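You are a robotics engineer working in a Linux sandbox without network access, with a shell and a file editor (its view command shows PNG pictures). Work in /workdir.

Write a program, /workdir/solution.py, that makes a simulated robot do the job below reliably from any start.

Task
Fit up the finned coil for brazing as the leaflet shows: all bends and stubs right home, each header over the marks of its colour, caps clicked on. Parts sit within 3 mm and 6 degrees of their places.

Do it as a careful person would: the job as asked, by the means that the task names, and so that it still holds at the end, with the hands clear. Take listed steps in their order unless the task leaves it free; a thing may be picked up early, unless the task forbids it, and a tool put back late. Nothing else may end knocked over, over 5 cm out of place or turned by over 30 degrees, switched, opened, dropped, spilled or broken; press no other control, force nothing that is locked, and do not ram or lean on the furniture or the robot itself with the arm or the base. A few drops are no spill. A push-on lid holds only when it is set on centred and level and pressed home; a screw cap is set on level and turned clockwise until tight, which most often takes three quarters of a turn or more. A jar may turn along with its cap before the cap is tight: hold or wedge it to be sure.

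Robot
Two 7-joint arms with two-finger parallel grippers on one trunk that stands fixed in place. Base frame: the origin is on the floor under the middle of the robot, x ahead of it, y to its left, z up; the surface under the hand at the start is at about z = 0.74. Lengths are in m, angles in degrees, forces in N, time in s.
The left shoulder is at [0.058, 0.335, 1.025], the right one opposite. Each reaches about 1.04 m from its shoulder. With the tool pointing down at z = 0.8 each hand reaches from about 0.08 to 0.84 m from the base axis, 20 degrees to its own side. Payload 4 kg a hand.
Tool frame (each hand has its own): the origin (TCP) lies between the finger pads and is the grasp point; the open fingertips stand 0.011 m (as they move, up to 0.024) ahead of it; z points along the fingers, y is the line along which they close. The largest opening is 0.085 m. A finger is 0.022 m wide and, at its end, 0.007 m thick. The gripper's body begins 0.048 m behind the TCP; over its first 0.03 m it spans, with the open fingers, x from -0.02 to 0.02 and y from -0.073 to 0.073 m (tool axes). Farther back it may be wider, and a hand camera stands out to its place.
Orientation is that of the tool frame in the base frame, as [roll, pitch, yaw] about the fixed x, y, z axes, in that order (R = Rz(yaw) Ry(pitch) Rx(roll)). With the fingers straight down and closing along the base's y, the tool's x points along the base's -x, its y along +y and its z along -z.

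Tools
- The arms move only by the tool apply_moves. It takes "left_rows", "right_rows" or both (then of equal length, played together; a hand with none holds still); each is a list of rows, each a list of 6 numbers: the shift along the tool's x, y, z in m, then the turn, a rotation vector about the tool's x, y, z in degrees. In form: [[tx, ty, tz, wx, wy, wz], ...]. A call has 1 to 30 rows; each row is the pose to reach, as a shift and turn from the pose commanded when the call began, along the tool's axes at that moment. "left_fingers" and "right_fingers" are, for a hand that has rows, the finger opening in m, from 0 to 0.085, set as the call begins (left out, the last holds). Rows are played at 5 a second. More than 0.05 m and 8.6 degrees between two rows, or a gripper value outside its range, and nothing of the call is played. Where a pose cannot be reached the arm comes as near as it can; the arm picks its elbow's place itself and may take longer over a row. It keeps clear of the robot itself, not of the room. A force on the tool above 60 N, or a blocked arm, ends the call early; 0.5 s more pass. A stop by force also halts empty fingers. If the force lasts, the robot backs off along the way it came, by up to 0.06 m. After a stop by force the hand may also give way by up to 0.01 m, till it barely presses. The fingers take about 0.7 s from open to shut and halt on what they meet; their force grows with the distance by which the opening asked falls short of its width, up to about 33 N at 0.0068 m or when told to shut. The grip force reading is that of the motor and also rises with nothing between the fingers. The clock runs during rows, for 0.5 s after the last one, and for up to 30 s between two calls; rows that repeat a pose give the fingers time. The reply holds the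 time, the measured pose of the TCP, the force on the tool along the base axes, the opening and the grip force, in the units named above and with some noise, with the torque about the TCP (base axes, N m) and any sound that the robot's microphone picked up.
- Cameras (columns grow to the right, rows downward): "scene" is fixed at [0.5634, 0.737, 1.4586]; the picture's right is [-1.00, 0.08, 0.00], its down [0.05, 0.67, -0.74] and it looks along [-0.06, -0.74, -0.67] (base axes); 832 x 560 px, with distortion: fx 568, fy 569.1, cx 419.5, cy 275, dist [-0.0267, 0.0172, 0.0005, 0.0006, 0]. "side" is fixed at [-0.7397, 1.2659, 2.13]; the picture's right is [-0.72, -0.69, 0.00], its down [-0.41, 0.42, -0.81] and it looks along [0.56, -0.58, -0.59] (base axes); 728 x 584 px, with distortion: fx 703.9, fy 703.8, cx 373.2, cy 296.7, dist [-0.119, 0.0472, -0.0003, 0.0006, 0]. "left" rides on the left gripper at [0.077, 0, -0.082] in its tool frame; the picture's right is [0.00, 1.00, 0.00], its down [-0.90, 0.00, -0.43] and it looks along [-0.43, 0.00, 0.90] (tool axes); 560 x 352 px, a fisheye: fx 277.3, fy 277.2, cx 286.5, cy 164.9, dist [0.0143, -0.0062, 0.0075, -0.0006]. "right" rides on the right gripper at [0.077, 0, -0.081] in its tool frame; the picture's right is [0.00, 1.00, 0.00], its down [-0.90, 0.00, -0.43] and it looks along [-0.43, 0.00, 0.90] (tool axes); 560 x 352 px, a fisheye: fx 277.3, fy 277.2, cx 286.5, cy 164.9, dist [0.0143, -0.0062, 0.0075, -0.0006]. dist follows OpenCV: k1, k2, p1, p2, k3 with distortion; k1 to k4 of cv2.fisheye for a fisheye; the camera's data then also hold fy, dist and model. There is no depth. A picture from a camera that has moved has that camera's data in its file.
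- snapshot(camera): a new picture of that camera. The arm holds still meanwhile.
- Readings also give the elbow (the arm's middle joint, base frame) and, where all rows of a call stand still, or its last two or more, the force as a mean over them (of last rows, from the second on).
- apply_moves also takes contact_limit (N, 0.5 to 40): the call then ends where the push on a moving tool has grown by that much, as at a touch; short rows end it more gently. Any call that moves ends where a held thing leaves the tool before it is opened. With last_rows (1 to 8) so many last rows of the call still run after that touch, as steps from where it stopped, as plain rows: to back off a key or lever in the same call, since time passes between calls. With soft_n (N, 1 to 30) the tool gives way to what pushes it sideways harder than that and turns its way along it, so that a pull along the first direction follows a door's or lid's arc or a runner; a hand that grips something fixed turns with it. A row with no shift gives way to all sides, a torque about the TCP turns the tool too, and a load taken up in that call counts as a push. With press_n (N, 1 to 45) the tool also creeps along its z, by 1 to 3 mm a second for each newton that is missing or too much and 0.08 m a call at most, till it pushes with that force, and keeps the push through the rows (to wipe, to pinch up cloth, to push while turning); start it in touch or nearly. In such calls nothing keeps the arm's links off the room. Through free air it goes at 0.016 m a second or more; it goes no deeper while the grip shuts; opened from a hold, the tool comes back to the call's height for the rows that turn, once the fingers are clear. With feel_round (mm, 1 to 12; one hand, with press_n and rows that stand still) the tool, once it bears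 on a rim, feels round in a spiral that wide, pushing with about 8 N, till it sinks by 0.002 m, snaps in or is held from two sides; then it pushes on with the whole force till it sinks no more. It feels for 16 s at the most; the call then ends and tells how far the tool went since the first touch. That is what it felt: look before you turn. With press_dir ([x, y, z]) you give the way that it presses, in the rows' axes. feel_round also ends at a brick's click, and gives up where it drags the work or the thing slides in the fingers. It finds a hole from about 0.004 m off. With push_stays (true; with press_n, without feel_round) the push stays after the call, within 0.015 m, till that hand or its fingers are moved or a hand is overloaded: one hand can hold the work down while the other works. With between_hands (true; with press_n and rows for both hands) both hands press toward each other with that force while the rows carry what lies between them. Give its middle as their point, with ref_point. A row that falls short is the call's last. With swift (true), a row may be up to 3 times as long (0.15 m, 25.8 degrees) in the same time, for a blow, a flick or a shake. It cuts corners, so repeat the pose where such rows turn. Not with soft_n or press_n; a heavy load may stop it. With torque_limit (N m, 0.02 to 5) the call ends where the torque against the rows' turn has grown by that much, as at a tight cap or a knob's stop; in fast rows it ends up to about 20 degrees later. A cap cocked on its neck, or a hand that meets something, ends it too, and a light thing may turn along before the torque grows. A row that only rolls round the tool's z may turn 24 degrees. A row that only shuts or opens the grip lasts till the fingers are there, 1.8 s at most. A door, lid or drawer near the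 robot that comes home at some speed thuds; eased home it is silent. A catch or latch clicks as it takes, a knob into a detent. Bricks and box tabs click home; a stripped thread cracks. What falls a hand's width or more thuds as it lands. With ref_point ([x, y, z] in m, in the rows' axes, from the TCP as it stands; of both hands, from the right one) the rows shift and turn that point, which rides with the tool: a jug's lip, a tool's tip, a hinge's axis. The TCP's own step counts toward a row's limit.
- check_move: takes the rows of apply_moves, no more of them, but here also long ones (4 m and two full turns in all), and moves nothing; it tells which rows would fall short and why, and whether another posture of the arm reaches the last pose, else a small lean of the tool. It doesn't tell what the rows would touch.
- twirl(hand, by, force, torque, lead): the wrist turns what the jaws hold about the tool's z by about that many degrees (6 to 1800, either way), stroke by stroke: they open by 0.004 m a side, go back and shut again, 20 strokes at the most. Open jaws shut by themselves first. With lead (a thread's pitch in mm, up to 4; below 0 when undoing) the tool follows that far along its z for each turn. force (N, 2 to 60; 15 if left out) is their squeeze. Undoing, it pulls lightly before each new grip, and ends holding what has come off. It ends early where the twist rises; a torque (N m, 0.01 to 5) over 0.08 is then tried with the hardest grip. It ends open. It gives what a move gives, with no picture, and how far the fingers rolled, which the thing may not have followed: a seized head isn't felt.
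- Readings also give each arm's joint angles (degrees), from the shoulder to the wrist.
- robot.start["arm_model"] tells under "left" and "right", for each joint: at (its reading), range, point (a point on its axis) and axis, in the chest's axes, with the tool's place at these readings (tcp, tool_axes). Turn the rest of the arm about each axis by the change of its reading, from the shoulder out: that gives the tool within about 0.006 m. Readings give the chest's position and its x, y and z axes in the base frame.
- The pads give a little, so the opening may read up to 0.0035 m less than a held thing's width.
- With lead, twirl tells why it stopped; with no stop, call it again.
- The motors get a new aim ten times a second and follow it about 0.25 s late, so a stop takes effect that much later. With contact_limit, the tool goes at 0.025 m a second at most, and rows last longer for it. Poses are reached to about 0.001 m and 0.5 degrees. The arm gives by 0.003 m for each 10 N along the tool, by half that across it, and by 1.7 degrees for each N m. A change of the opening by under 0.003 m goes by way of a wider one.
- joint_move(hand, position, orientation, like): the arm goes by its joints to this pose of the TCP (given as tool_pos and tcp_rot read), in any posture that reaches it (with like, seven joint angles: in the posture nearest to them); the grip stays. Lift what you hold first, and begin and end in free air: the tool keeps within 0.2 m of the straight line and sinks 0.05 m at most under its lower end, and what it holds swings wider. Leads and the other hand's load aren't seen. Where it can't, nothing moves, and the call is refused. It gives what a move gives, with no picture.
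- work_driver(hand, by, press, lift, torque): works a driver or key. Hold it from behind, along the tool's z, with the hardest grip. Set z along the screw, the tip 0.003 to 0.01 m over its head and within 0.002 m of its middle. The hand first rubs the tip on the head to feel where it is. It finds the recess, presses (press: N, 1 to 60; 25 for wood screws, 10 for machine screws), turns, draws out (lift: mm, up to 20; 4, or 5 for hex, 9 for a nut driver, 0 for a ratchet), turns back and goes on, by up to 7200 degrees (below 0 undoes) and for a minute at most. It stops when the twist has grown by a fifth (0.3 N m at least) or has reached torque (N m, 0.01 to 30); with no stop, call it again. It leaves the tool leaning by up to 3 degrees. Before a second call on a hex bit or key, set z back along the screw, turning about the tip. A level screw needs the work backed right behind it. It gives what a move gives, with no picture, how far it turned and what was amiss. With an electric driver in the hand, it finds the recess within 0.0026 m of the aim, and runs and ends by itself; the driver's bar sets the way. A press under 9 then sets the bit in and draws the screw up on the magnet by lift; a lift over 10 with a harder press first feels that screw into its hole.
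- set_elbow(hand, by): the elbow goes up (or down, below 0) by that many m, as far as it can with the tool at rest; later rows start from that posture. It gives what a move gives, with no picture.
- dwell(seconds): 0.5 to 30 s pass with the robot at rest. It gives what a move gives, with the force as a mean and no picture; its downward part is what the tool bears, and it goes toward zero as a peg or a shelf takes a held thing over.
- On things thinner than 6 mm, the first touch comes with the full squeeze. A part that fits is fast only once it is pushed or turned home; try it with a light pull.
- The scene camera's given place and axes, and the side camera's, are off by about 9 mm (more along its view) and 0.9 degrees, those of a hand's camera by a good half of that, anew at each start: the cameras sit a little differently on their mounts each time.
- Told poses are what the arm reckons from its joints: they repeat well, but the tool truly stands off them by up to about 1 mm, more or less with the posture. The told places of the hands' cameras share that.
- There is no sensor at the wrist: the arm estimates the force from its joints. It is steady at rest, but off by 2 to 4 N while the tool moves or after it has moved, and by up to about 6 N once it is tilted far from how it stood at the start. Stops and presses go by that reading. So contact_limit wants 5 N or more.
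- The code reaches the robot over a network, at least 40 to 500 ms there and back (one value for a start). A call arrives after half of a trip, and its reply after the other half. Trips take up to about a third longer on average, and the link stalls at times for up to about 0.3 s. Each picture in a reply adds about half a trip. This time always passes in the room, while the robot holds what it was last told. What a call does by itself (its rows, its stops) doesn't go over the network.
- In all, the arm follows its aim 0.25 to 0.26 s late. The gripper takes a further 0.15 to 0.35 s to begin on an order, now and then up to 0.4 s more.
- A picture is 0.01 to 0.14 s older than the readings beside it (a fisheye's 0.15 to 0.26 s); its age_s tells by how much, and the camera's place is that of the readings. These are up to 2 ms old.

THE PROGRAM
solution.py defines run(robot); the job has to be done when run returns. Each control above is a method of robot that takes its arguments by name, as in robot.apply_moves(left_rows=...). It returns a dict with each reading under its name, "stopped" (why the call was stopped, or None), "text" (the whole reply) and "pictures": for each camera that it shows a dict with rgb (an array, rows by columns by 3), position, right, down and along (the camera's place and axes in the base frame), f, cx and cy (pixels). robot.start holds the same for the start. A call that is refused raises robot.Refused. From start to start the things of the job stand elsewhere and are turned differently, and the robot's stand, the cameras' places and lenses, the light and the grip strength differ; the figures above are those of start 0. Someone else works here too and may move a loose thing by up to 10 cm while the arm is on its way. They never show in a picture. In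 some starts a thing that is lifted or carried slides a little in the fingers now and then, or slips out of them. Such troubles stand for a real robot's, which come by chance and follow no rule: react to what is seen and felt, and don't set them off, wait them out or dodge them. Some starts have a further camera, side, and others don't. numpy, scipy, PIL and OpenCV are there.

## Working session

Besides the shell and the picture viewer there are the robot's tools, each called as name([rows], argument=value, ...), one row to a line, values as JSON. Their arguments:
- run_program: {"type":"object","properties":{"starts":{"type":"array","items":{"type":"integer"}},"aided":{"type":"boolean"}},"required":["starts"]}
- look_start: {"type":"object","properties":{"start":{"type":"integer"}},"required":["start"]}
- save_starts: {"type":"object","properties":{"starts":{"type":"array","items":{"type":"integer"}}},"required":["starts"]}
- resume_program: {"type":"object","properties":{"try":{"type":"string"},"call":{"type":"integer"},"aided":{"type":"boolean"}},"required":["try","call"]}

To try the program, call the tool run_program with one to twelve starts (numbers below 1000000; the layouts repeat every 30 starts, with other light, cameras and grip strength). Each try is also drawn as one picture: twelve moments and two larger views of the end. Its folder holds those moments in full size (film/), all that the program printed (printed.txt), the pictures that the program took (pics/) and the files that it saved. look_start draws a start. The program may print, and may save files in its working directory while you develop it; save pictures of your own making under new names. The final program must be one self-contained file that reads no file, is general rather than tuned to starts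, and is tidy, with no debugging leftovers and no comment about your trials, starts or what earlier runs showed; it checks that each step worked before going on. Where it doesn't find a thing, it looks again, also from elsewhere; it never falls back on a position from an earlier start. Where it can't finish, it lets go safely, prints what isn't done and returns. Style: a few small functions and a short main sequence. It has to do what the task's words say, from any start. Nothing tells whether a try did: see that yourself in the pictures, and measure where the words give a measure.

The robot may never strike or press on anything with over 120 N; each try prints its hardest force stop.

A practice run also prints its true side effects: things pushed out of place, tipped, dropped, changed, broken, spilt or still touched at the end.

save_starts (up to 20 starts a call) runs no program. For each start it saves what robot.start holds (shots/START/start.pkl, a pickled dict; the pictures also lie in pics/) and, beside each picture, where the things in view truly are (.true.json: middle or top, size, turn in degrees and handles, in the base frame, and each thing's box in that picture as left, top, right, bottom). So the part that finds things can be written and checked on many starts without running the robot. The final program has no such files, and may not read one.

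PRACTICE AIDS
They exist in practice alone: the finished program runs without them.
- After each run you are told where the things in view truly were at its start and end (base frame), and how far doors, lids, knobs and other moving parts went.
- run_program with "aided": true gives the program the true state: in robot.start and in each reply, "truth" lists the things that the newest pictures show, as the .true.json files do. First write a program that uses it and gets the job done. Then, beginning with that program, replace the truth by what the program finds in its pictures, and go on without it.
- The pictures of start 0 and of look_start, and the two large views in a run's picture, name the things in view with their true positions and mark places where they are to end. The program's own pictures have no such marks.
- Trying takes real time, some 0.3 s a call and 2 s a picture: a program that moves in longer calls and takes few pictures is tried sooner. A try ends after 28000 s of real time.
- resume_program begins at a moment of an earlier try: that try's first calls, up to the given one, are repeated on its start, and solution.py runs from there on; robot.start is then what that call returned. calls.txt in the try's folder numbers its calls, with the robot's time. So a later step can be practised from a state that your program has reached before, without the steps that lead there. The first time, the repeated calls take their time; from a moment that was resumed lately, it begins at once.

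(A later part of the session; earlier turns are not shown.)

```bash
cd /workdir; ls; ls runs | tail -30; wc -l src/*.py
```

```text
build.sh
c1.py
c10.py
c11.py
c12.py
c13.py
c14.py
c15.py
c16.py
c17.py
c18.py
c2.py
c3.py
c4.py
c5.py
c6.py
c7.py
c8.py
c9.py
jt.py
lib0.py
off.py
old
pics
runs
s1.py
s2.py
sheet.py
shots
solution.py
src
start0
sv
t2.py
t3.py
t4.py
t5.py
tmp
tools.py
vis0.py
011_start2
011_start3
011_start4
011_start5
011_start6
011_start7
011_start8
011_start9
012_start0
012_start4
013_start0
013_start10
013_start13
013_start3
013_start4
013_start8
014_start13
015_start0
015_start10
015_start3
015_start8
016_start0
017_start1
017_start14
017_start17
017_start2
017_start21
017_start29
017_start7
017_start9
  100 src/a_geo.py
  207 src/b_shapes.py
  184 src/c_view.py
  120 src/d_find.py
  153 src/e_arm.py
   28 src/f_plan.py
  256 src/g_job.py
   67 src/z_dev.py
 1115 total
```

```bash
cd /workdir; cat src/a_geo.py src/b_shapes.py src/c_view.py
```

```text
"""Fits up a finned coil for brazing: return bends, stubs, headers and caps, as its leaflet shows.

Poses are 4 x 4 matrices in the base frame, lengths in m, angles in degrees.
"""
import collections
import contextlib
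import copy
import functools
import itertools

import cv2
import numpy as np
from scipy import ndimage
from scipy.sparse.csgraph import dijkstra
from scipy.spatial import ConvexHull, Delaunay
from scipy.spatial.transform import Rotation

BENCH, TRAY, RACK = 0.74, 0.749, 0.762
UP = np.array([0.0, 0.0, 1.0])
COPPER, RED, BLUE, PALE, SLATE, WOOD = COLOURS = range(6)


# ---------------------------------------------------------------- geometry

def unit(v):
    return v / (np.linalg.norm(v, axis=-1, keepdims=True) + 1e-12)


def frame(position=(0, 0, 0), axes=np.eye(3)):
    pose = np.eye(4)
    pose[:3, :3], pose[:3, 3] = axes, position
    return pose


def turn(axes, angles):
    return frame(axes=Rotation.from_euler(axes, angles, degrees=True).as_matrix())


def twist(x):
    """The pose of a shift and a rotation vector (radians)."""
    return frame(x[:3], Rotation.from_rotvec(x[3:6]).as_matrix())


def untwist(pose):
    return np.r_[pose[:3, 3], Rotation.from_matrix(pose[:3, :3]).as_rotvec()]


def nudged(pose, x):
    """The pose shifted, and turned about its own origin, along the base axes."""
    return frame(pose[:3, 3] + x[:3], twist(x)[:3, :3] @ pose[:3, :3])


def raised(pose, height):
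    return frame(height * UP) @ pose


def carry(pose, points):
    return points @ np.swapaxes(pose[..., :3, :3], -1, -2) + pose[..., None, :3, 3]


def lattice(*axes):
    return np.stack(np.meshgrid(*axes, indexing='ij'), -1).reshape(-1, len(axes))


def fill(low, high, step):
    return lattice(*[np.linspace(a, b, int(np.ceil((b - a) / step)) + 1) for a, b in zip(low, high)])


def border(half, step):
    """Points round a level rectangle of these half sizes."""
    points = fill((-half[0], -half[1], 0), (*half, 0), step)
    return points[(abs(points[:, :2]) > np.subtract(half, 1e-6)).any(1)]


def ring(axis, count):
    first = unit(np.cross(axis, [0.3, 0.9, 0.1]))
    angle = np.linspace(0, 2 * np.pi, count, endpoint=False)[:, None]
    return np.cos(angle) * first + np.sin(angle) * np.cross(axis, first)


def first_met(eye, points, tubes):
    """The first tube (two ends and a radius) that the ray through each point meets; -1 where it meets none."""
    ray, along = unit(points - eye), unit(tubes[:, 3:6] - tubes[:, :3])
    length, offset = np.linalg.norm(tubes[:, 3:6] - tubes[:, :3], axis=1), eye - tubes[:, :3]
    start, slope = (offset * along).sum(1), ray @ along.T + 1e-9
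    a, b = 1 - slope ** 2 + 1e-9, ray @ offset.T - slope * start
    square = b * b - a * ((offset ** 2).sum(1) - start ** 2 - tubes[:, 6] ** 2)
    root = np.sqrt(np.maximum(square, 0))
    ends = (-start - 0.0003) / slope, (length + 0.0003 - start) / slope
    near, far = np.maximum((-b - root) / a, np.minimum(*ends)), np.minimum((-b + root) / a, np.maximum(*ends))
    near[(square < 0) | (near > far) | (far < 0)] = np.inf
    return np.where(np.isfinite(near.min(1)), near.argmin(1), -1)


def behind_box(eye, points, pose, low, high):
    """Whether a box hides each point from the eye."""
    inverse = np.linalg.inv(pose)
    start, ray = carry(inverse, eye)[0], (points - eye) @ pose[:3, :3] + 1e-9
    a, b = (low - start) / ray, (high - start) / ray
    return np.maximum(np.minimum(a, b).max(1), 0) < np.minimum(np.maximum(a, b).min(1), 1)


# ---------------------------------------------------------------- the hand and the things of the job

DOWN = turn('y', 180)
FINGERTIP, GAP = 0.0235, 0.02
SOCKET_DEPTH, STUB_LENGTH, CAP_HEIGHT = 0.014, 0.062, 0.0167


def gripper_boxes(opening):
    """Boxes (low corner, high corner) in the tool frame that enclose the hand."""
    inner = opening / 2
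    tip = np.interp(opening, (0, 0.04, 0.065, 0.085), (0.024, 0.022, 0.018, 0.011))
    finger = [((-0.011, inner, tip - 0.02), (0.011, inner + 0.009, tip)),
              ((-0.011, inner, tip - 0.043), (0.011, inner + 0.014, tip - 0.02)),
              ((-0.017, inner, tip - 0.07), (0.017, inner + 0.034, tip - 0.04))]
    mirrored = [((a[0], -b[1], a[2]), (b[0], -a[1], b[2])) for a, b in finger]
    body = [((-0.02, -0.066 - inner / 4, -0.1), (0.02, 0.066 + inner / 4, -0.05)),
            ((-0.056, -0.04, -0.135), (0.04, 0.04, -0.085)),
            ((0.04, -0.018, -0.135), (0.101, 0.018, -0.083)),
            ((-0.047, -0.047, -0.19), (0.087, 0.047, -0.135)),
            ((-0.05, -0.05, -0.36), (0.05, 0.05, -0.19))]
    return np.array(finger + mirrored + body)


@functools.lru_cache(None)
def gripper_points(opening):
    return np.vstack([fill(low, high, 0.012 if high[2] > -0.04 else 0.022) for low, high in gripper_boxes(opening)])


def weighed(points, colour, weight):
    return np.c_[points, np.full(len(points), colour), np.full(len(points), weight / len(points))]


class Shape:
    """Pipes (path, radius, colour), sampled as the cameras and the fingers meet them."""

    def __init__(self, *pipes):
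        tubes, curves, skin = [], [], []
        for path, radius, colour in pipes:
            path = np.array(path, float)
            for a, b in zip(path, path[1:]):
                count = max(1, round(np.linalg.norm(b - a) / 0.003))
                middles = [a + (b - a) * (i + 0.5) / count for i in range(count)]
                tubes.append([*a, *b, radius, colour])
                curves += [[*p, *unit(b - a), radius, colour] for p in middles]
                skin += [p + r * ring(unit(b - a), 12) for p in [a, *middles, b] for r in (radius, radius / 2)]
            for end, inner in ((path[0], path[1]), (path[-1], path[-2])):
                axis = unit(end - inner)
                curves += [[*(end + radius * e), *np.cross(axis, e), 0, colour] for e in ring(axis, 18)]
        self.pipes, self.tubes, self.skin = pipes, np.array(tubes), np.vstack(skin)
        self.curves = np.array([curve for curve in curves if curve[7] != PALE])

    def tubes_at(self, pose):
        return np.c_[carry(pose, self.tubes[:, :3]), carry(pose, self.tubes[:, 3:6]), self.tubes[:, 6:]]

    def distance(self, points):
        """How far each point, given in the shape's own frame, lies outside it."""
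        start, span = self.tubes[:, :3], self.tubes[:, 3:6] - self.tubes[:, :3]
        length = np.linalg.norm(span, axis=1)
        offset = points[..., None, :] - start
        along = (offset * unit(span)).sum(-1)
        across = np.sqrt(np.maximum((offset ** 2).sum(-1) - along ** 2, 0)) - self.tubes[:, 6]
        beyond = abs(along - length / 2) - length / 2
        return (np.hypot(np.maximum(across, 0), np.maximum(beyond, 0)) + np.minimum(np.maximum(across, beyond), 0)).min(-1)

    def gap(self, pose, other):
        """How far, at the most, it stands out of itself from one pose to the other."""
        return self.distance(carry(np.linalg.inv(pose) @ other, self.skin)).max()

    def template(self):
        """Points (x, y, z, colour, weight) that should show its colours and, weighed down, that should not."""
        cores = self.curves[self.curves[:, 6] > 0][::2]
        around = fill(self.skin.min(0) - 0.009, self.skin.max(0) + 0.009, 0.0035)
        around = around[abs(self.distance(around) - 0.008) < 0.001]
        around = around[np.linspace(0, len(around) - 1, 48).astype(int)]
        colours = np.unique(cores[:, 7])
        inside = [np.vstack([c[:3] + 0.5 * c[6] * ring(c[3:6], 3) for c in cores if c[7] == colour]) for colour in colours]
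        return np.vstack([weighed(around, colours[0], -0.8)] + [weighed(*pair, 1 / len(colours)) for pair in zip(inside, colours)])


class Kind(Shape):
    """A kind of part. Its origin is under its middle, as it is fitted; rise is that origin's height over the socket rims.

    grasps are (tool pose in the part's frame, width, cost), twins the turns that leave it looking the same,
    and leans the angles about its x at which it may rest.
    """

    def __init__(self, name, pipes, rise, grasps, twins, leans):
        super().__init__(*pipes)
        self.name, self.rise, self.twins, self.leans = name, rise, np.array(twins), leans
        self.round, self.colour = len(twins) > 2, pipes[0][2]
        cores = self.curves[self.curves[:, 6] > 0, :3]
        self.heart = cores[np.linalg.norm(cores - cores.mean(0), axis=1).argmin()]
        grasps = [g for g in grasps if self.distance(carry(g[0], gripper_points(g[1] + GAP))).min() > 0.002]
        self.grasps, self.widths, self.costs = map(np.array, zip(*grasps))

    def resting(self, lean, yaw, floor):
        """The pose in which it rests on a floor, with its heart over the origin."""
        pose = turn('xz', (lean, yaw)) @ frame(-self.heart)
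        return frame((floor - carry(pose, self.skin)[:, 2].min()) * UP) @ pose


def pinches(point, closing, width, depths, leans=range(-45, 46, 15), cost=0.0):
    """Grasps round a point of a part that close along its x, y or z and lean about that line.

    The fingertips go each of the depths past the point.
    """
    axes = {'x': turn('z', 90), 'y': np.eye(4), 'z': turn('x', 90)}[closing]
    return [(frame(point) @ axes @ turn('y', lean) @ DOWN @ frame((depth - FINGERTIP) * UP),
             width, cost + min(lean ** 2 / 900, 3) + 1.5 * i) for lean in leans for i, depth in enumerate(depths)]


HALF_TURNS = [turn('z', 0), turn('z', 180)]
SPINS = [turn('z', angle) for angle in range(0, 360, 15)]


def bend(name, half):
    arc = [(half - 0.025 + 0.025 * np.cos(a), 0, 0.021 + 0.025 * np.sin(a)) for a in np.linspace(0, np.pi / 2, 6)]
    side = [(half, 0, 0.0165)] + arc
    pipes = [(side + [(-x, y, z) for x, y, z in side[::-1] if x > 1e-6], 0.008, COPPER)]
    grasps = pinches((0, 0, 0.046), 'y', 0.016, (0.017, 0.011))
    for x in (-half, half):
        pipes += [([(x, 0, 0), (x, 0, 0.014)], 0.008, COPPER), ([(x, 0, 0.014), (x, 0, 0.0165)], 0.0095, PALE)]
        grasps += pinches((x, 0, 0.015), 'x', 0.016, (-0.002,), (-45, 45), 3) + pinches((x, 0, 0.021), 'x', 0.016, (0.005,), (-90, 90))
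    return Kind(name, pipes, -SOCKET_DEPTH, grasps, HALF_TURNS, (0, 90))


def stub():
    grasps = pinches((0, 0, 0.052), 'y', 0.016, (0.018, 0.011))
    for height in (0.05, 0.04, 0.03):
        grasps += pinches((0, 0, height), 'y', 0.016, (-0.002,), (-45, 45), 3) + pinches((0, 0, height), 'y', 0.016, (0.005,), (-90, 90))
    twins = SPINS + [spin @ frame(STUB_LENGTH * UP) @ turn('y', 180) for spin in SPINS]
    return Kind('stub', [([(0, 0, 0), STUB_LENGTH * UP], 0.008, COPPER)], -SOCKET_DEPTH, grasps, twins, (0, 90))


def header_and_cap(word, colour, radius):
    axis, top, rise = radius + 0.017, 2 * radius + 0.041, STUB_LENGTH - 2 * SOCKET_DEPTH
    stops = (-0.0645, -0.0335, -0.0175, 0.0175, 0.0335, 0.0645)
    pipes = [([(a, 0, axis), (b, 0, axis)], radius, colour if i % 2 else COPPER) for i, (a, b) in enumerate(zip(stops, stops[1:]))]
    pipes += [([(x, 0, 0), (x, 0, 0.02)], 0.0095, COPPER) for x in (-0.05, 0.05)]
    pipes += [([(0, 0, top - 0.027), (0, 0, top)], 0.008, COPPER)]
    grasps = (pinches((0, 0, axis), 'y', 2 * radius, (0.009,))
              + pinches((0, 0, top - 0.009), 'x', 0.016, (0.003, -0.002), (-90, -45, -30, 30, 45, 90), 3))
    for x in (-0.024, 0.024):
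        grasps += pinches((x, 0, axis), 'z', 2 * radius, (0.008,), (-30, 0, 30, 150, 180, -150), 2)
    header = Kind(f'{word} header', pipes, rise, grasps, HALF_TURNS, (0, 85, 99))
    pipes = [([(0, 0, 0), (0, 0, 0.003)], 0.0114, colour), ([(0, 0, 0.003), (0, 0, CAP_HEIGHT)], 0.0103, colour)]
    grasps = (pinches((0, 0, 0.008), 'y', 0.022, (0.007, 0.004, 0.001, -0.002))
              + pinches((0, 0, 0.008), 'y', 0.022, (0.001, -0.002), (-135, 135), 3) + pinches((0, 0, 0.008), 'y', 0.022, (0.006, 0.002), (-90, 90)))
    return header, Kind(f'{word} cap', pipes, rise + top - SOCKET_DEPTH, grasps, SPINS, (0, 90))


LONG, SHORT, STUB = bend('long bend', 0.025 * np.sqrt(2)), bend('short bend', 0.025), stub()
RED_HEADER, RED_CAP = header_and_cap('red', RED, 0.011)
BLUE_HEADER, BLUE_CAP = header_and_cap('blue', BLUE, 0.014)
KINDS = (RED_HEADER, BLUE_HEADER, LONG, SHORT, STUB, RED_CAP, BLUE_CAP)

# The coil's frame lies in the middle of its socket rims; columns count along x from the red end, rows along y.
PLATE, RIMS = BENCH + 0.0905, BENCH + 0.104
COIL_BOX = np.array([-0.186, -0.103, BENCH - RIMS]), np.array([0.186, 0.103, PLATE - RIMS])
RED_MARKS, BLUE_MARKS = ((0, 0), (0, 2)), ((6, 1), (6, 3))


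def socket(column, row):
    return np.array([(column - 3) * 0.05, (row - 1.5) * 0.05, 0.0])


SOCKET_PLACES = np.array([socket(*place) for place in lattice(range(7), range(4))])
SOCKETS = Shape(*[([p + (PLATE - RIMS) * UP, p], 0.0095, COPPER) for p in SOCKET_PLACES])
COIL_TOP = np.r_[fill((*COIL_BOX[0][:2], PLATE - RIMS), COIL_BOX[1], 0.0014), SOCKETS.skin]
LEAFLET_BOX = np.array([0, -0.212, 0]), np.array([0.002, 0.212, 0.305])
LEAFLET_LEAN = turn('y', 30)
LEAFLET_ROOM = np.r_[fill((-0.01, -0.225, -0.01), (-0.01, 0.225, 0.315), 0.002), fill((-0.01, -0.225, 0.315), (0.15, 0.225, 0.315), 0.002)]
BENCH_FLOORS, COIL_FLOORS = (BENCH, TRAY, RACK), (PLATE, RIMS, RIMS + 0.02, RIMS + 0.04)


class Part:
    def __init__(self, kind, pose):
        self.kind, self.pose, self.sure = kind, pose, False

    @property
    def spot(self):
        return carry(self.pose, self.kind.heart)[0, :2]


def seat(kind, first, second):
    """A part as it is to end, in the coil's frame, over two sockets."""
    a, b = socket(*first), socket(*second)
    return Part(kind, frame((a + b) / 2 + kind.rise * UP) @ turn('z', np.degrees(np.arctan2(b[1] - a[1], b[0] - a[0]))))


# The leaflet's steps, in its order.
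SEATS = [seat(LONG, (0, 1), (1, 0)), seat(LONG, (3, 1), (4, 2)),
         seat(SHORT, (0, 3), (1, 3)), seat(SHORT, (1, 1), (1, 2)), seat(SHORT, (2, 2), (2, 3)),
         seat(SHORT, (2, 0), (2, 1)), seat(SHORT, (3, 0), (4, 0)),
         seat(SHORT, (3, 2), (3, 3)), seat(SHORT, (4, 3), (5, 3)), seat(SHORT, (5, 2), (6, 2)),
         seat(SHORT, (4, 1), (5, 1)), seat(SHORT, (5, 0), (6, 0)),
         *[seat(STUB, mark, mark) for mark in RED_MARKS + BLUE_MARKS],
         seat(RED_HEADER, *RED_MARKS), seat(BLUE_HEADER, *BLUE_MARKS), seat(RED_CAP, *RED_MARKS), seat(BLUE_CAP, *BLUE_MARKS)]


@functools.lru_cache(2)
def assembly(*seats):
    """The sockets with these seats filled, as one shape."""
    return Shape(*SOCKETS.pipes, *[(carry(seat.pose, np.array(path)), *rest) for seat in seats for path, *rest in seat.kind.pipes])


# ---------------------------------------------------------------- seeing

def ramp(value, low, high):
    return np.clip((value - low) / (high - low), 0, 1)


class View:
    """A picture of a hand camera, with what each pixel's colour says. mount and gain are that camera's corrections."""

    def __init__(self, picture, hand, opening, mount, gain):
        self.lens, self.hand, self.opening, self.mount, self.gain = picture, hand, opening, mount, gain
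        self.told = frame(picture['position'], np.c_[picture['right'], picture['down'], picture['along']])
        self.boxes, self.tubes = [], np.zeros((0, 8))
        self.develop()

    def develop(self):
        self.rgb = cv2.GaussianBlur((self.lens['rgb'] * self.gain).astype(np.float32), (0, 0), 0.7)
        red, green, blue = np.moveaxis(np.log(self.rgb + 4), 2, 0)
        warm, yellow = red - green, green - blue
        paints = np.dstack([ramp(warm, 0.32, 0.42) * ramp(yellow - 0.5 * warm, -0.06, 0.02),
                            ramp(warm, 0.45, 0.65) * ramp(yellow - 0.35 * warm, 0.05, -0.05),
                            ramp(-warm - yellow, 0.4, 0.65)])
        pale, slate = ramp(abs(warm), 0.2, 0.12) * ramp(green, 4.0, 4.6), ramp(-warm - yellow, 0.03, 0.13)
        self.colours = np.dstack([cv2.morphologyEx(paints, cv2.MORPH_CLOSE, np.ones((5, 5))), pale, slate, 1 - slate])
        self.clear = np.pad(np.ones(np.subtract(warm.shape, 8), np.uint8), 4)
        for low, high in gripper_boxes(self.opening)[:7]:
            corners = self.pixels(carry(self.hand, fill(np.maximum(low, (-1, -1, -0.06)) - 0.001, high + 0.001, 0.02)))
            cv2.fillConvexPoly(self.clear, cv2.convexHull(corners.astype(np.int32)), 0)

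    @property
    def camera(self):
        return self.told @ twist(self.mount)

    def pixels(self, points):
        camera, lens = self.camera.astype(np.float32), self.lens
        x, y, z = np.moveaxis((points.astype(np.float32) - camera[:3, 3]) @ camera[:3, :3], -1, 0)
        radius = np.hypot(x, y) + 1e-9
        angle = np.arctan2(radius, z)
        scale = angle * np.polyval(np.float32([*lens['dist'][::-1], 1]), np.minimum(angle, 1.3) ** 2) / radius
        return np.stack([lens['f'] * x * scale + lens['cx'], lens['fy'] * y * scale + lens['cy']], -1).astype(np.float32)

    def past(self, boxes=(), parts=()):
        """The same view, blind behind boxes (pose, low, high) and where parts show."""
        view = copy.copy(self)
        view.boxes, view.clear = [*self.boxes, *boxes], self.clear.copy()
        for part in parts:
            ends = carry(part.pose, part.kind.tubes[:, :6].reshape(-1, 3)).reshape(-1, 2, 3)
            widths = 2 * part.kind.tubes[:, 6] * self.lens['f'] / np.linalg.norm(ends - self.camera[:3, 3], axis=2).min(1)
            for (a, b), width in zip(self.pixels(ends).round().astype(int).tolist(), widths):
                cv2.line(view.clear, a, b, 0, int(min(width, 200)) + 3)
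        return view

    def among(self, shape, pose):
        """The same view, knowing of a shape that may stand before or behind what is sought."""
        view = copy.copy(self)
        view.tubes = shape.tubes_at(pose)
        return view

    def in_hand(self):
        """The same view, in the tool's frame."""
        view = copy.copy(self)
        view.told, view.boxes = np.linalg.inv(self.hand) @ self.told, []
        return view

    def sees(self, points):
        """Which points are in plain sight, and the pixels of those."""
        column, row = np.clip(self.pixels(points).round().astype(int), 0, np.subtract(self.clear.shape[::-1], 1)).T
        seen = (self.clear[row, column] > 0) & (np.hypot(column - self.lens['cx'], row - self.lens['cy']) < self.lens['f'])
        for box in self.boxes:
            seen[seen] = ~behind_box(self.camera[:3, 3], points[seen], *box)
        return seen, (row[seen], column[seen])


def evidence(views, points):
    """For each point and colour, how well the views that see it agree on that colour, from 0 to 1."""
    total, count = np.zeros((len(points), len(COLOURS)), np.float32), np.zeros((len(points), 1), np.float32)
    for view in views:
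        near = np.flatnonzero(((points[:, :2] - view.camera[:2, 3]) ** 2).sum(1) < 0.5 ** 2)
        seen, pixels = view.sees(points[near])
        total[near[seen]] += view.colours[pixels]
        count[near[seen]] += 1
    return (total / (count + 0.5)) ** 2


class Field:
    """The evidence of some views, on a grid."""

    def __init__(self, views, low, high, step):
        self.axes = [np.arange(a, b + step / 2, step) for a, b in zip(low, high)]
        self.low, self.step = np.array(low), step
        self.values = evidence(views, lattice(*self.axes)).reshape(*map(len, self.axes), -1)

    def renew(self, views, spot, reach):
        """Takes the evidence round a spot anew."""
        x, y = (np.flatnonzero(abs(axis - middle) < reach) for axis, middle in zip(self.axes, spot))
        points = lattice(self.axes[0][x], self.axes[1][y], self.axes[2])
        self.values[np.ix_(x, y)] = evidence(views, points).reshape(len(x), len(y), -1, len(COLOURS))

    def match(self, template, poses, spots):
        """The template's scores, for each of the poses shifted to each of the spots (x, y)."""
        margin = int(np.ceil(abs(carry(poses, template[:, :3])[..., :2]).max() / self.step)) + 1
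        values = np.pad(self.values, ((margin, margin), (margin, margin), (1, 1), (0, 0)))
        strides = np.array(values.strides[:3]) // values.itemsize
        base = (((spots - self.low[:2]) / self.step).round().astype(int) + margin) @ strides[:2]
        cells = ((carry(poses, template[:, :3]) - self.low * UP) / self.step).round().astype(int)
        cells[..., 2] = np.clip(cells[..., 2] + 1, 0, values.shape[2] - 1)
        offsets = cells @ strides + template[:, 3].astype(int)
        return np.apply_along_axis(lambda offset: values.take(base[:, None] + offset) @ template[:, 4], -1, offsets)


def best_match(scores, poses, spots):
    pose, spot = np.unravel_index(scores.argmax(), scores.shape)
    return frame((*spots[spot], 0)) @ poses[pose]


HUES = np.array([[1, -0.5, -0.5], [1, -1, 0], [-0.7, 0, 0.7]], np.float32)


def outline(view, shape, pose, reach):
    """Points of the shape's outline in a view: their places, normals per pixel, and where and how clearly an edge lies."""
    eye, curves = view.camera[:3, 3], shape.curves
    curves = np.c_[carry(pose, curves[:, :3]), curves[:, 3:6] @ pose[:3, :3].T, curves[:, 6:]]
    end_on = curves[(abs((curves[:, 3:6] * unit(curves[:, :3] - eye)).sum(1)) > 0.99) & (curves[:, 6] > 0)]
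    curves = np.vstack([curves] + [[*c[:3], *across, *c[6:]] for c in end_on for across in ring(c[3:6], 12)[:6]])
    normal = np.cross(curves[:, 3:6], unit(curves[:, :3] - eye))
    keep = np.tile(np.linalg.norm(normal, axis=1) > 0.25, 2)
    normal, curves = np.r_[unit(normal), -unit(normal)], np.r_[curves, curves]
    points, colour = curves[:, :3] + normal * curves[:, 6:7], curves[:, 7].astype(int)
    tubes = np.r_[shape.tubes_at(pose), view.tubes]
    for gap in (0.002, -0.002):
        keep[keep] = view.sees((points + gap * normal)[keep])[0]
    for gap in (0.0005, 0.0015, -0.001):
        met = first_met(eye, (points + gap * normal)[keep], tubes)
        seen = np.r_[tubes[:, 7], -1][met]
        keep[keep] = (seen == colour[keep]) & (met < len(shape.tubes)) if gap < 0 else (seen != colour[keep]) & (seen != RED)
    points, normal, hue = points[keep], normal[keep], HUES[colour[keep]]
    if not len(points):
        return points, normal, np.zeros(0), np.zeros(0)
    pixel = np.linalg.norm(points - eye, axis=1)[:, None] / view.lens['f']
    steps = np.arange(-int(2 * reach) - 5, int(2 * reach) + 6) / 2
    lines = view.pixels(points[:, None] + (normal * pixel)[:, None] * steps[:, None])
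    rgb = cv2.remap(view.rgb, lines, None, cv2.INTER_LINEAR, borderMode=cv2.BORDER_REPLICATE)
    tint = (np.log(rgb + 4) * hue[:, None]).sum(2)
    drop = np.clip(tint[:, :-10] - tint[:, 10:], 0, 0.4)
    score = drop * (np.linalg.norm(np.sqrt(rgb[:, 4:-6]) - np.sqrt(rgb[:, 6:-4]), axis=2)
                    + 5 * np.maximum(tint[:, 4:-6] - tint[:, 6:-4], 0))
    line, peak = np.arange(len(points)), np.clip(score.argmax(1), 1, score.shape[1] - 2)
    before, top, after = (score[line, peak + i] for i in (-1, 0, 1))
    offset = steps[5:-5][peak] + np.clip(0.25 * (before - after) / np.minimum(before - 2 * top + after, -1e-9), -0.5, 0.5)
    return points, normal / pixel, offset, ramp(drop[line, peak], 0.08, 0.28) * (top >= np.maximum(before, after))


def robust_step(slopes, offsets, weights, spread, moved, scale):
    """The step that best explains the offsets, with a prior of that spread about a start that it has moved from."""
    step, prior = np.zeros(len(spread)), np.diag(np.asarray(spread, float) ** -2)
    for _ in range(4):
        weighed = slopes.T * (0.3 * weights / (1 + ((offsets - slopes @ step) / scale) ** 2))
        step = np.linalg.solve(weighed @ slopes + prior, weighed @ offsets - prior @ moved)
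    return step


def fit(views, shape, pose, spread, reaches=(7, 5, 3, 3), mounts=()):
    """Moves the shape (and any given camera mounts) until its outline lies on the pictures' edges.

    Returns the pose and the share of the outline that was found there.
    """
    spread = np.r_[spread, np.tile([0.005] * 3 + [0.01] * 3, len(mounts)), 0.5]
    moved = np.r_[np.zeros(6), *mounts, 0]
    for reach in reaches:
        found = [outline(view, shape, pose, reach) for view in views]
        slopes = []
        for view, (points, normal, _, _) in zip(views, found):
            axes, eye = view.camera[:3, :3], view.camera[:3, 3]
            by_mount = -np.c_[normal @ axes, np.cross(points - eye, normal) @ axes]
            slopes.append(np.hstack([normal, np.cross(points - pose[:3, 3], normal),
                                     *[by_mount * (mount is view.mount) for mount in mounts], np.ones((len(points), 1))]))
        offsets, weights = (np.concatenate([f[i] for f in found]) for i in (2, 3))
        step = robust_step(np.vstack(slopes), offsets, weights, spread, moved, reach / 4)
        pose, moved = nudged(pose, step), moved + np.r_[step[:-1], 0]
        for i, mount in enumerate(mounts):
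            mount += step[6 * i + 6:6 * i + 12]
    return pose, weights @ (abs(offsets - np.vstack(slopes) @ step) < 1.2) / max(len(weights), 12)
```

```bash
cd /workdir; cat src/d_find.py
```

```text
# ---------------------------------------------------------------- finding things

AREA = np.array([0.14, -0.72]), np.array([0.94, 0.64])
FLAT = (0.01, 0.01, 1e-5, 1e-5, 1e-5, 0.1)
LEVEL = (0.006, 0.006, 0.006, 1e-5, 1e-5, 0.15)
STEADY = (0.002, 0.002, 1e-5, 1e-5, 1e-5, 0.005)
NEAR = (0.002, 0.002, 0.0005, 0.01, 0.01, 0.05)
SEATED = (0.0007, 0.0007, 0.006, 0.02, 0.02, 0.01)
FREE = (0.006, 0.006, 0.006, 0.15, 0.15, 0.15)


def close_to(views, spot, reach=0.45):
    return [view for view in views if np.linalg.norm(view.camera[:2, 3] - spot) < reach]


def find_coil(views):
    """The coil's pose, roughly, from its pale plate, its sockets and its marks; None if it isn't in sight."""
    field = Field(views, (*AREA[0], PLATE), (*AREA[1], PLATE), 0.005)
    marks = [np.vstack([socket(*place) + 0.015 * ring(UP, 6) for place in places]) for places in (RED_MARKS, BLUE_MARKS)]
    template = np.r_[weighed(fill((-0.175, -0.095, 0), (0.175, 0.095, 0), 0.051), PALE, 1), weighed(SOCKET_PLACES, PALE, -0.7),
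                     weighed(border((0.205, 0.122), 0.03), PALE, -0.7), weighed(marks[0], RED, 0.5), weighed(marks[1], BLUE, 0.5)]
    pale = ndimage.uniform_filter(field.values[:, :, 0, PALE], 30)
    spots = np.argwhere(pale >= 0.4 * pale.max()) * field.step + AREA[0]
    poses = np.array([raised(turn('z', yaw), PLATE) for yaw in range(0, 360, 3)])
    scores = field.match(template, poses, spots)
    return raised(best_match(scores, poses, spots), RIMS - PLATE) if scores.max() > 0.25 else None


def calibrate(views, coil):
    """Corrects the cameras' mounts on the grid of sockets and their colours on the bare plate."""
    mounts = list({id(view.mount): view.mount for view in views}.values())
    coil = fit(close_to(views, coil[:2, 3], 0.4), SOCKETS, coil, FLAT, (8, 8, 6, 4, 3, 3), mounts)[0]
    plate = carry(coil, fill((-0.125, -0.05, PLATE - RIMS), (0.125, 0.05, PLATE - RIMS), 0.0501))
    for mount in mounts:
        own = [view for view in views if view.mount is mount]
        white = np.median(np.vstack([view.rgb[view.sees(plate)[1]] for view in own]), axis=0)
        own[0].gain *= np.clip(white[1] / white, 0.85, 1.15)
    for view in views:
        view.develop()


def find_leaflet(views):
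    """The pose of the leaflet's face, from the middle of its lower edge; None if it isn't in sight."""
    field = Field(views, (0.3, -0.6, BENCH), (1.15, 0.6, BENCH + 0.28), 0.01)
    around = fill((0, -0.232, -0.02), (0, 0.232, 0.22), 0.03)
    template = np.r_[weighed(fill((0, -0.2, 0.012), (0, 0.2, 0.2), 0.04), PALE, 1),
                     weighed(around[(abs(around[:, 1]) > 0.23) | (around[:, 2] < 0)], PALE, -1)]
    poses = np.array([raised(turn('z', yaw), BENCH) @ LEAFLET_LEAN for yaw in range(-45, 46, 3)])
    spots = fill((0.4, -0.35), (1.0, 0.35), 0.01)
    scores = field.match(template, poses, spots)
    return best_match(scores, poses, spots) if scores.max() > 0.2 else None


def find_trays(views):
    """Yields points that cover the slate trays and the wooden racks on them."""
    field = Field(views, (*AREA[0], TRAY), (*AREA[1], TRAY), 0.002)
    slate = cv2.morphologyEx(np.uint8(field.values[:, :, 0, SLATE] > 0.6), cv2.MORPH_CLOSE, np.ones((25, 25)))
    for contour in cv2.findContours(slate, cv2.RETR_EXTERNAL, cv2.CHAIN_APPROX_SIMPLE)[0]:
        middle, size, yaw = cv2.minAreaRect(contour[..., ::-1])
        half = np.r_[size, 0] * field.step / 2
        if 0.08 < half[:2].min() and half.max() < 0.18:
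            top = carry(frame(field.low + np.r_[middle, 0] * field.step) @ turn('z', yaw), fill(-half, half, 0.0014))
            racks = top + (RACK - TRAY) * UP
            yield np.r_[top, racks[np.minimum(evidence(views, racks), evidence(views, top))[:, WOOD] > 0.5]]


def likeness(views, kind, pose):
    points, colour, weight = np.hsplit(kind.template, (3, 4))
    return float(weight[:, 0] @ np.take_along_axis(evidence(views, carry(pose, points)), colour.astype(int), 1)[:, 0])


def shade(views, cap, height):
    """How bright the cap's end at that height looks beside the whole cap. The open end is dark; an unseen one counts as middling."""
    disc = carry(cap.pose, height * UP + np.r_[0.002 * ring(UP, 6), 0.005 * ring(UP, 12)])
    skin, ratios = carry(cap.pose, cap.kind.skin), []
    for view in views:
        (seen, end), whole = view.sees(disc), view.sees(skin)[1]
        if seen.all() and unit(view.camera[:3, 3] - disc[0]) @ unit(disc.mean(0) - skin.mean(0)) > 0.3:
            ratios.append(np.median(view.rgb[end].sum(1)) / np.percentile(view.rgb[whole].sum(1), 85))
    return np.mean(ratios) if ratios else 0.7


def fit_resting(views, kind, starts):
    """The best fit from starts (by lean), and its share. It takes a steady lean where that is all but the same."""
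    fits = [fit(views, kind, start, FREE) for start in starts.values()]
    pose, share = max(fits, key=lambda found: likeness(views, kind, found[0]) + found[1])
    for lean in starts.keys() & kind.leans:
        steady = fit(views, kind, starts[lean], LEVEL)[0]
        if kind.gap(steady, pose) < 0.003:
            return steady, share
    return pose, share


def find_parts(views, wanted, area, floors):
    """Yields up to wanted[kind] parts that rest on or near one of the floors, the clearest first."""
    field = Field(views, (*area[0], floors[0] + 0.004), (*area[1], floors[0] + 0.08), 0.004)
    for least, kind in itertools.product((0.63, 0.5), KINDS):
        if not wanted[kind]:
            continue
        leans = (*kind.leans, 30, 60)
        rests = np.array([[kind.resting(lean, yaw, floor) for floor in floors for yaw in range(0, 360, 12)] for lean in leans])
        spots = np.argwhere(field.values[..., kind.colour].max(2) > 0.3) * field.step + field.low[:2]
        scores, misses = field.match(kind.template, rests, spots), 0
        while wanted[kind] and misses < 4 and len(spots) and scores.max() > 0.15:
            spot = spots[scores.max((0, 1)).argmax()]
            distance, near = np.linalg.norm(spots - spot, axis=1), close_to(views, spot)
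            starts = {lean: best_match(score, poses, spots) for lean, score, poses in zip(leans, scores * (distance < 0.02), rests)
                      if score.max() > 0.6 * scores.max()}
            pose, share = fit_resting(near, kind, starts)
            if share < least or likeness(near, kind, pose) < 0.15:
                scores[..., distance < 0.02], misses = 0, misses + 1
                continue
            part = Part(kind, pose)
            views = [view.past(parts=[part]) for view in views]
            field.renew(close_to(views, spot, 0.6), spot, 0.11)
            scores[..., distance < 0.14] = field.match(kind.template, rests, spots[distance < 0.14])
            wanted[kind] -= 1
            yield part
```

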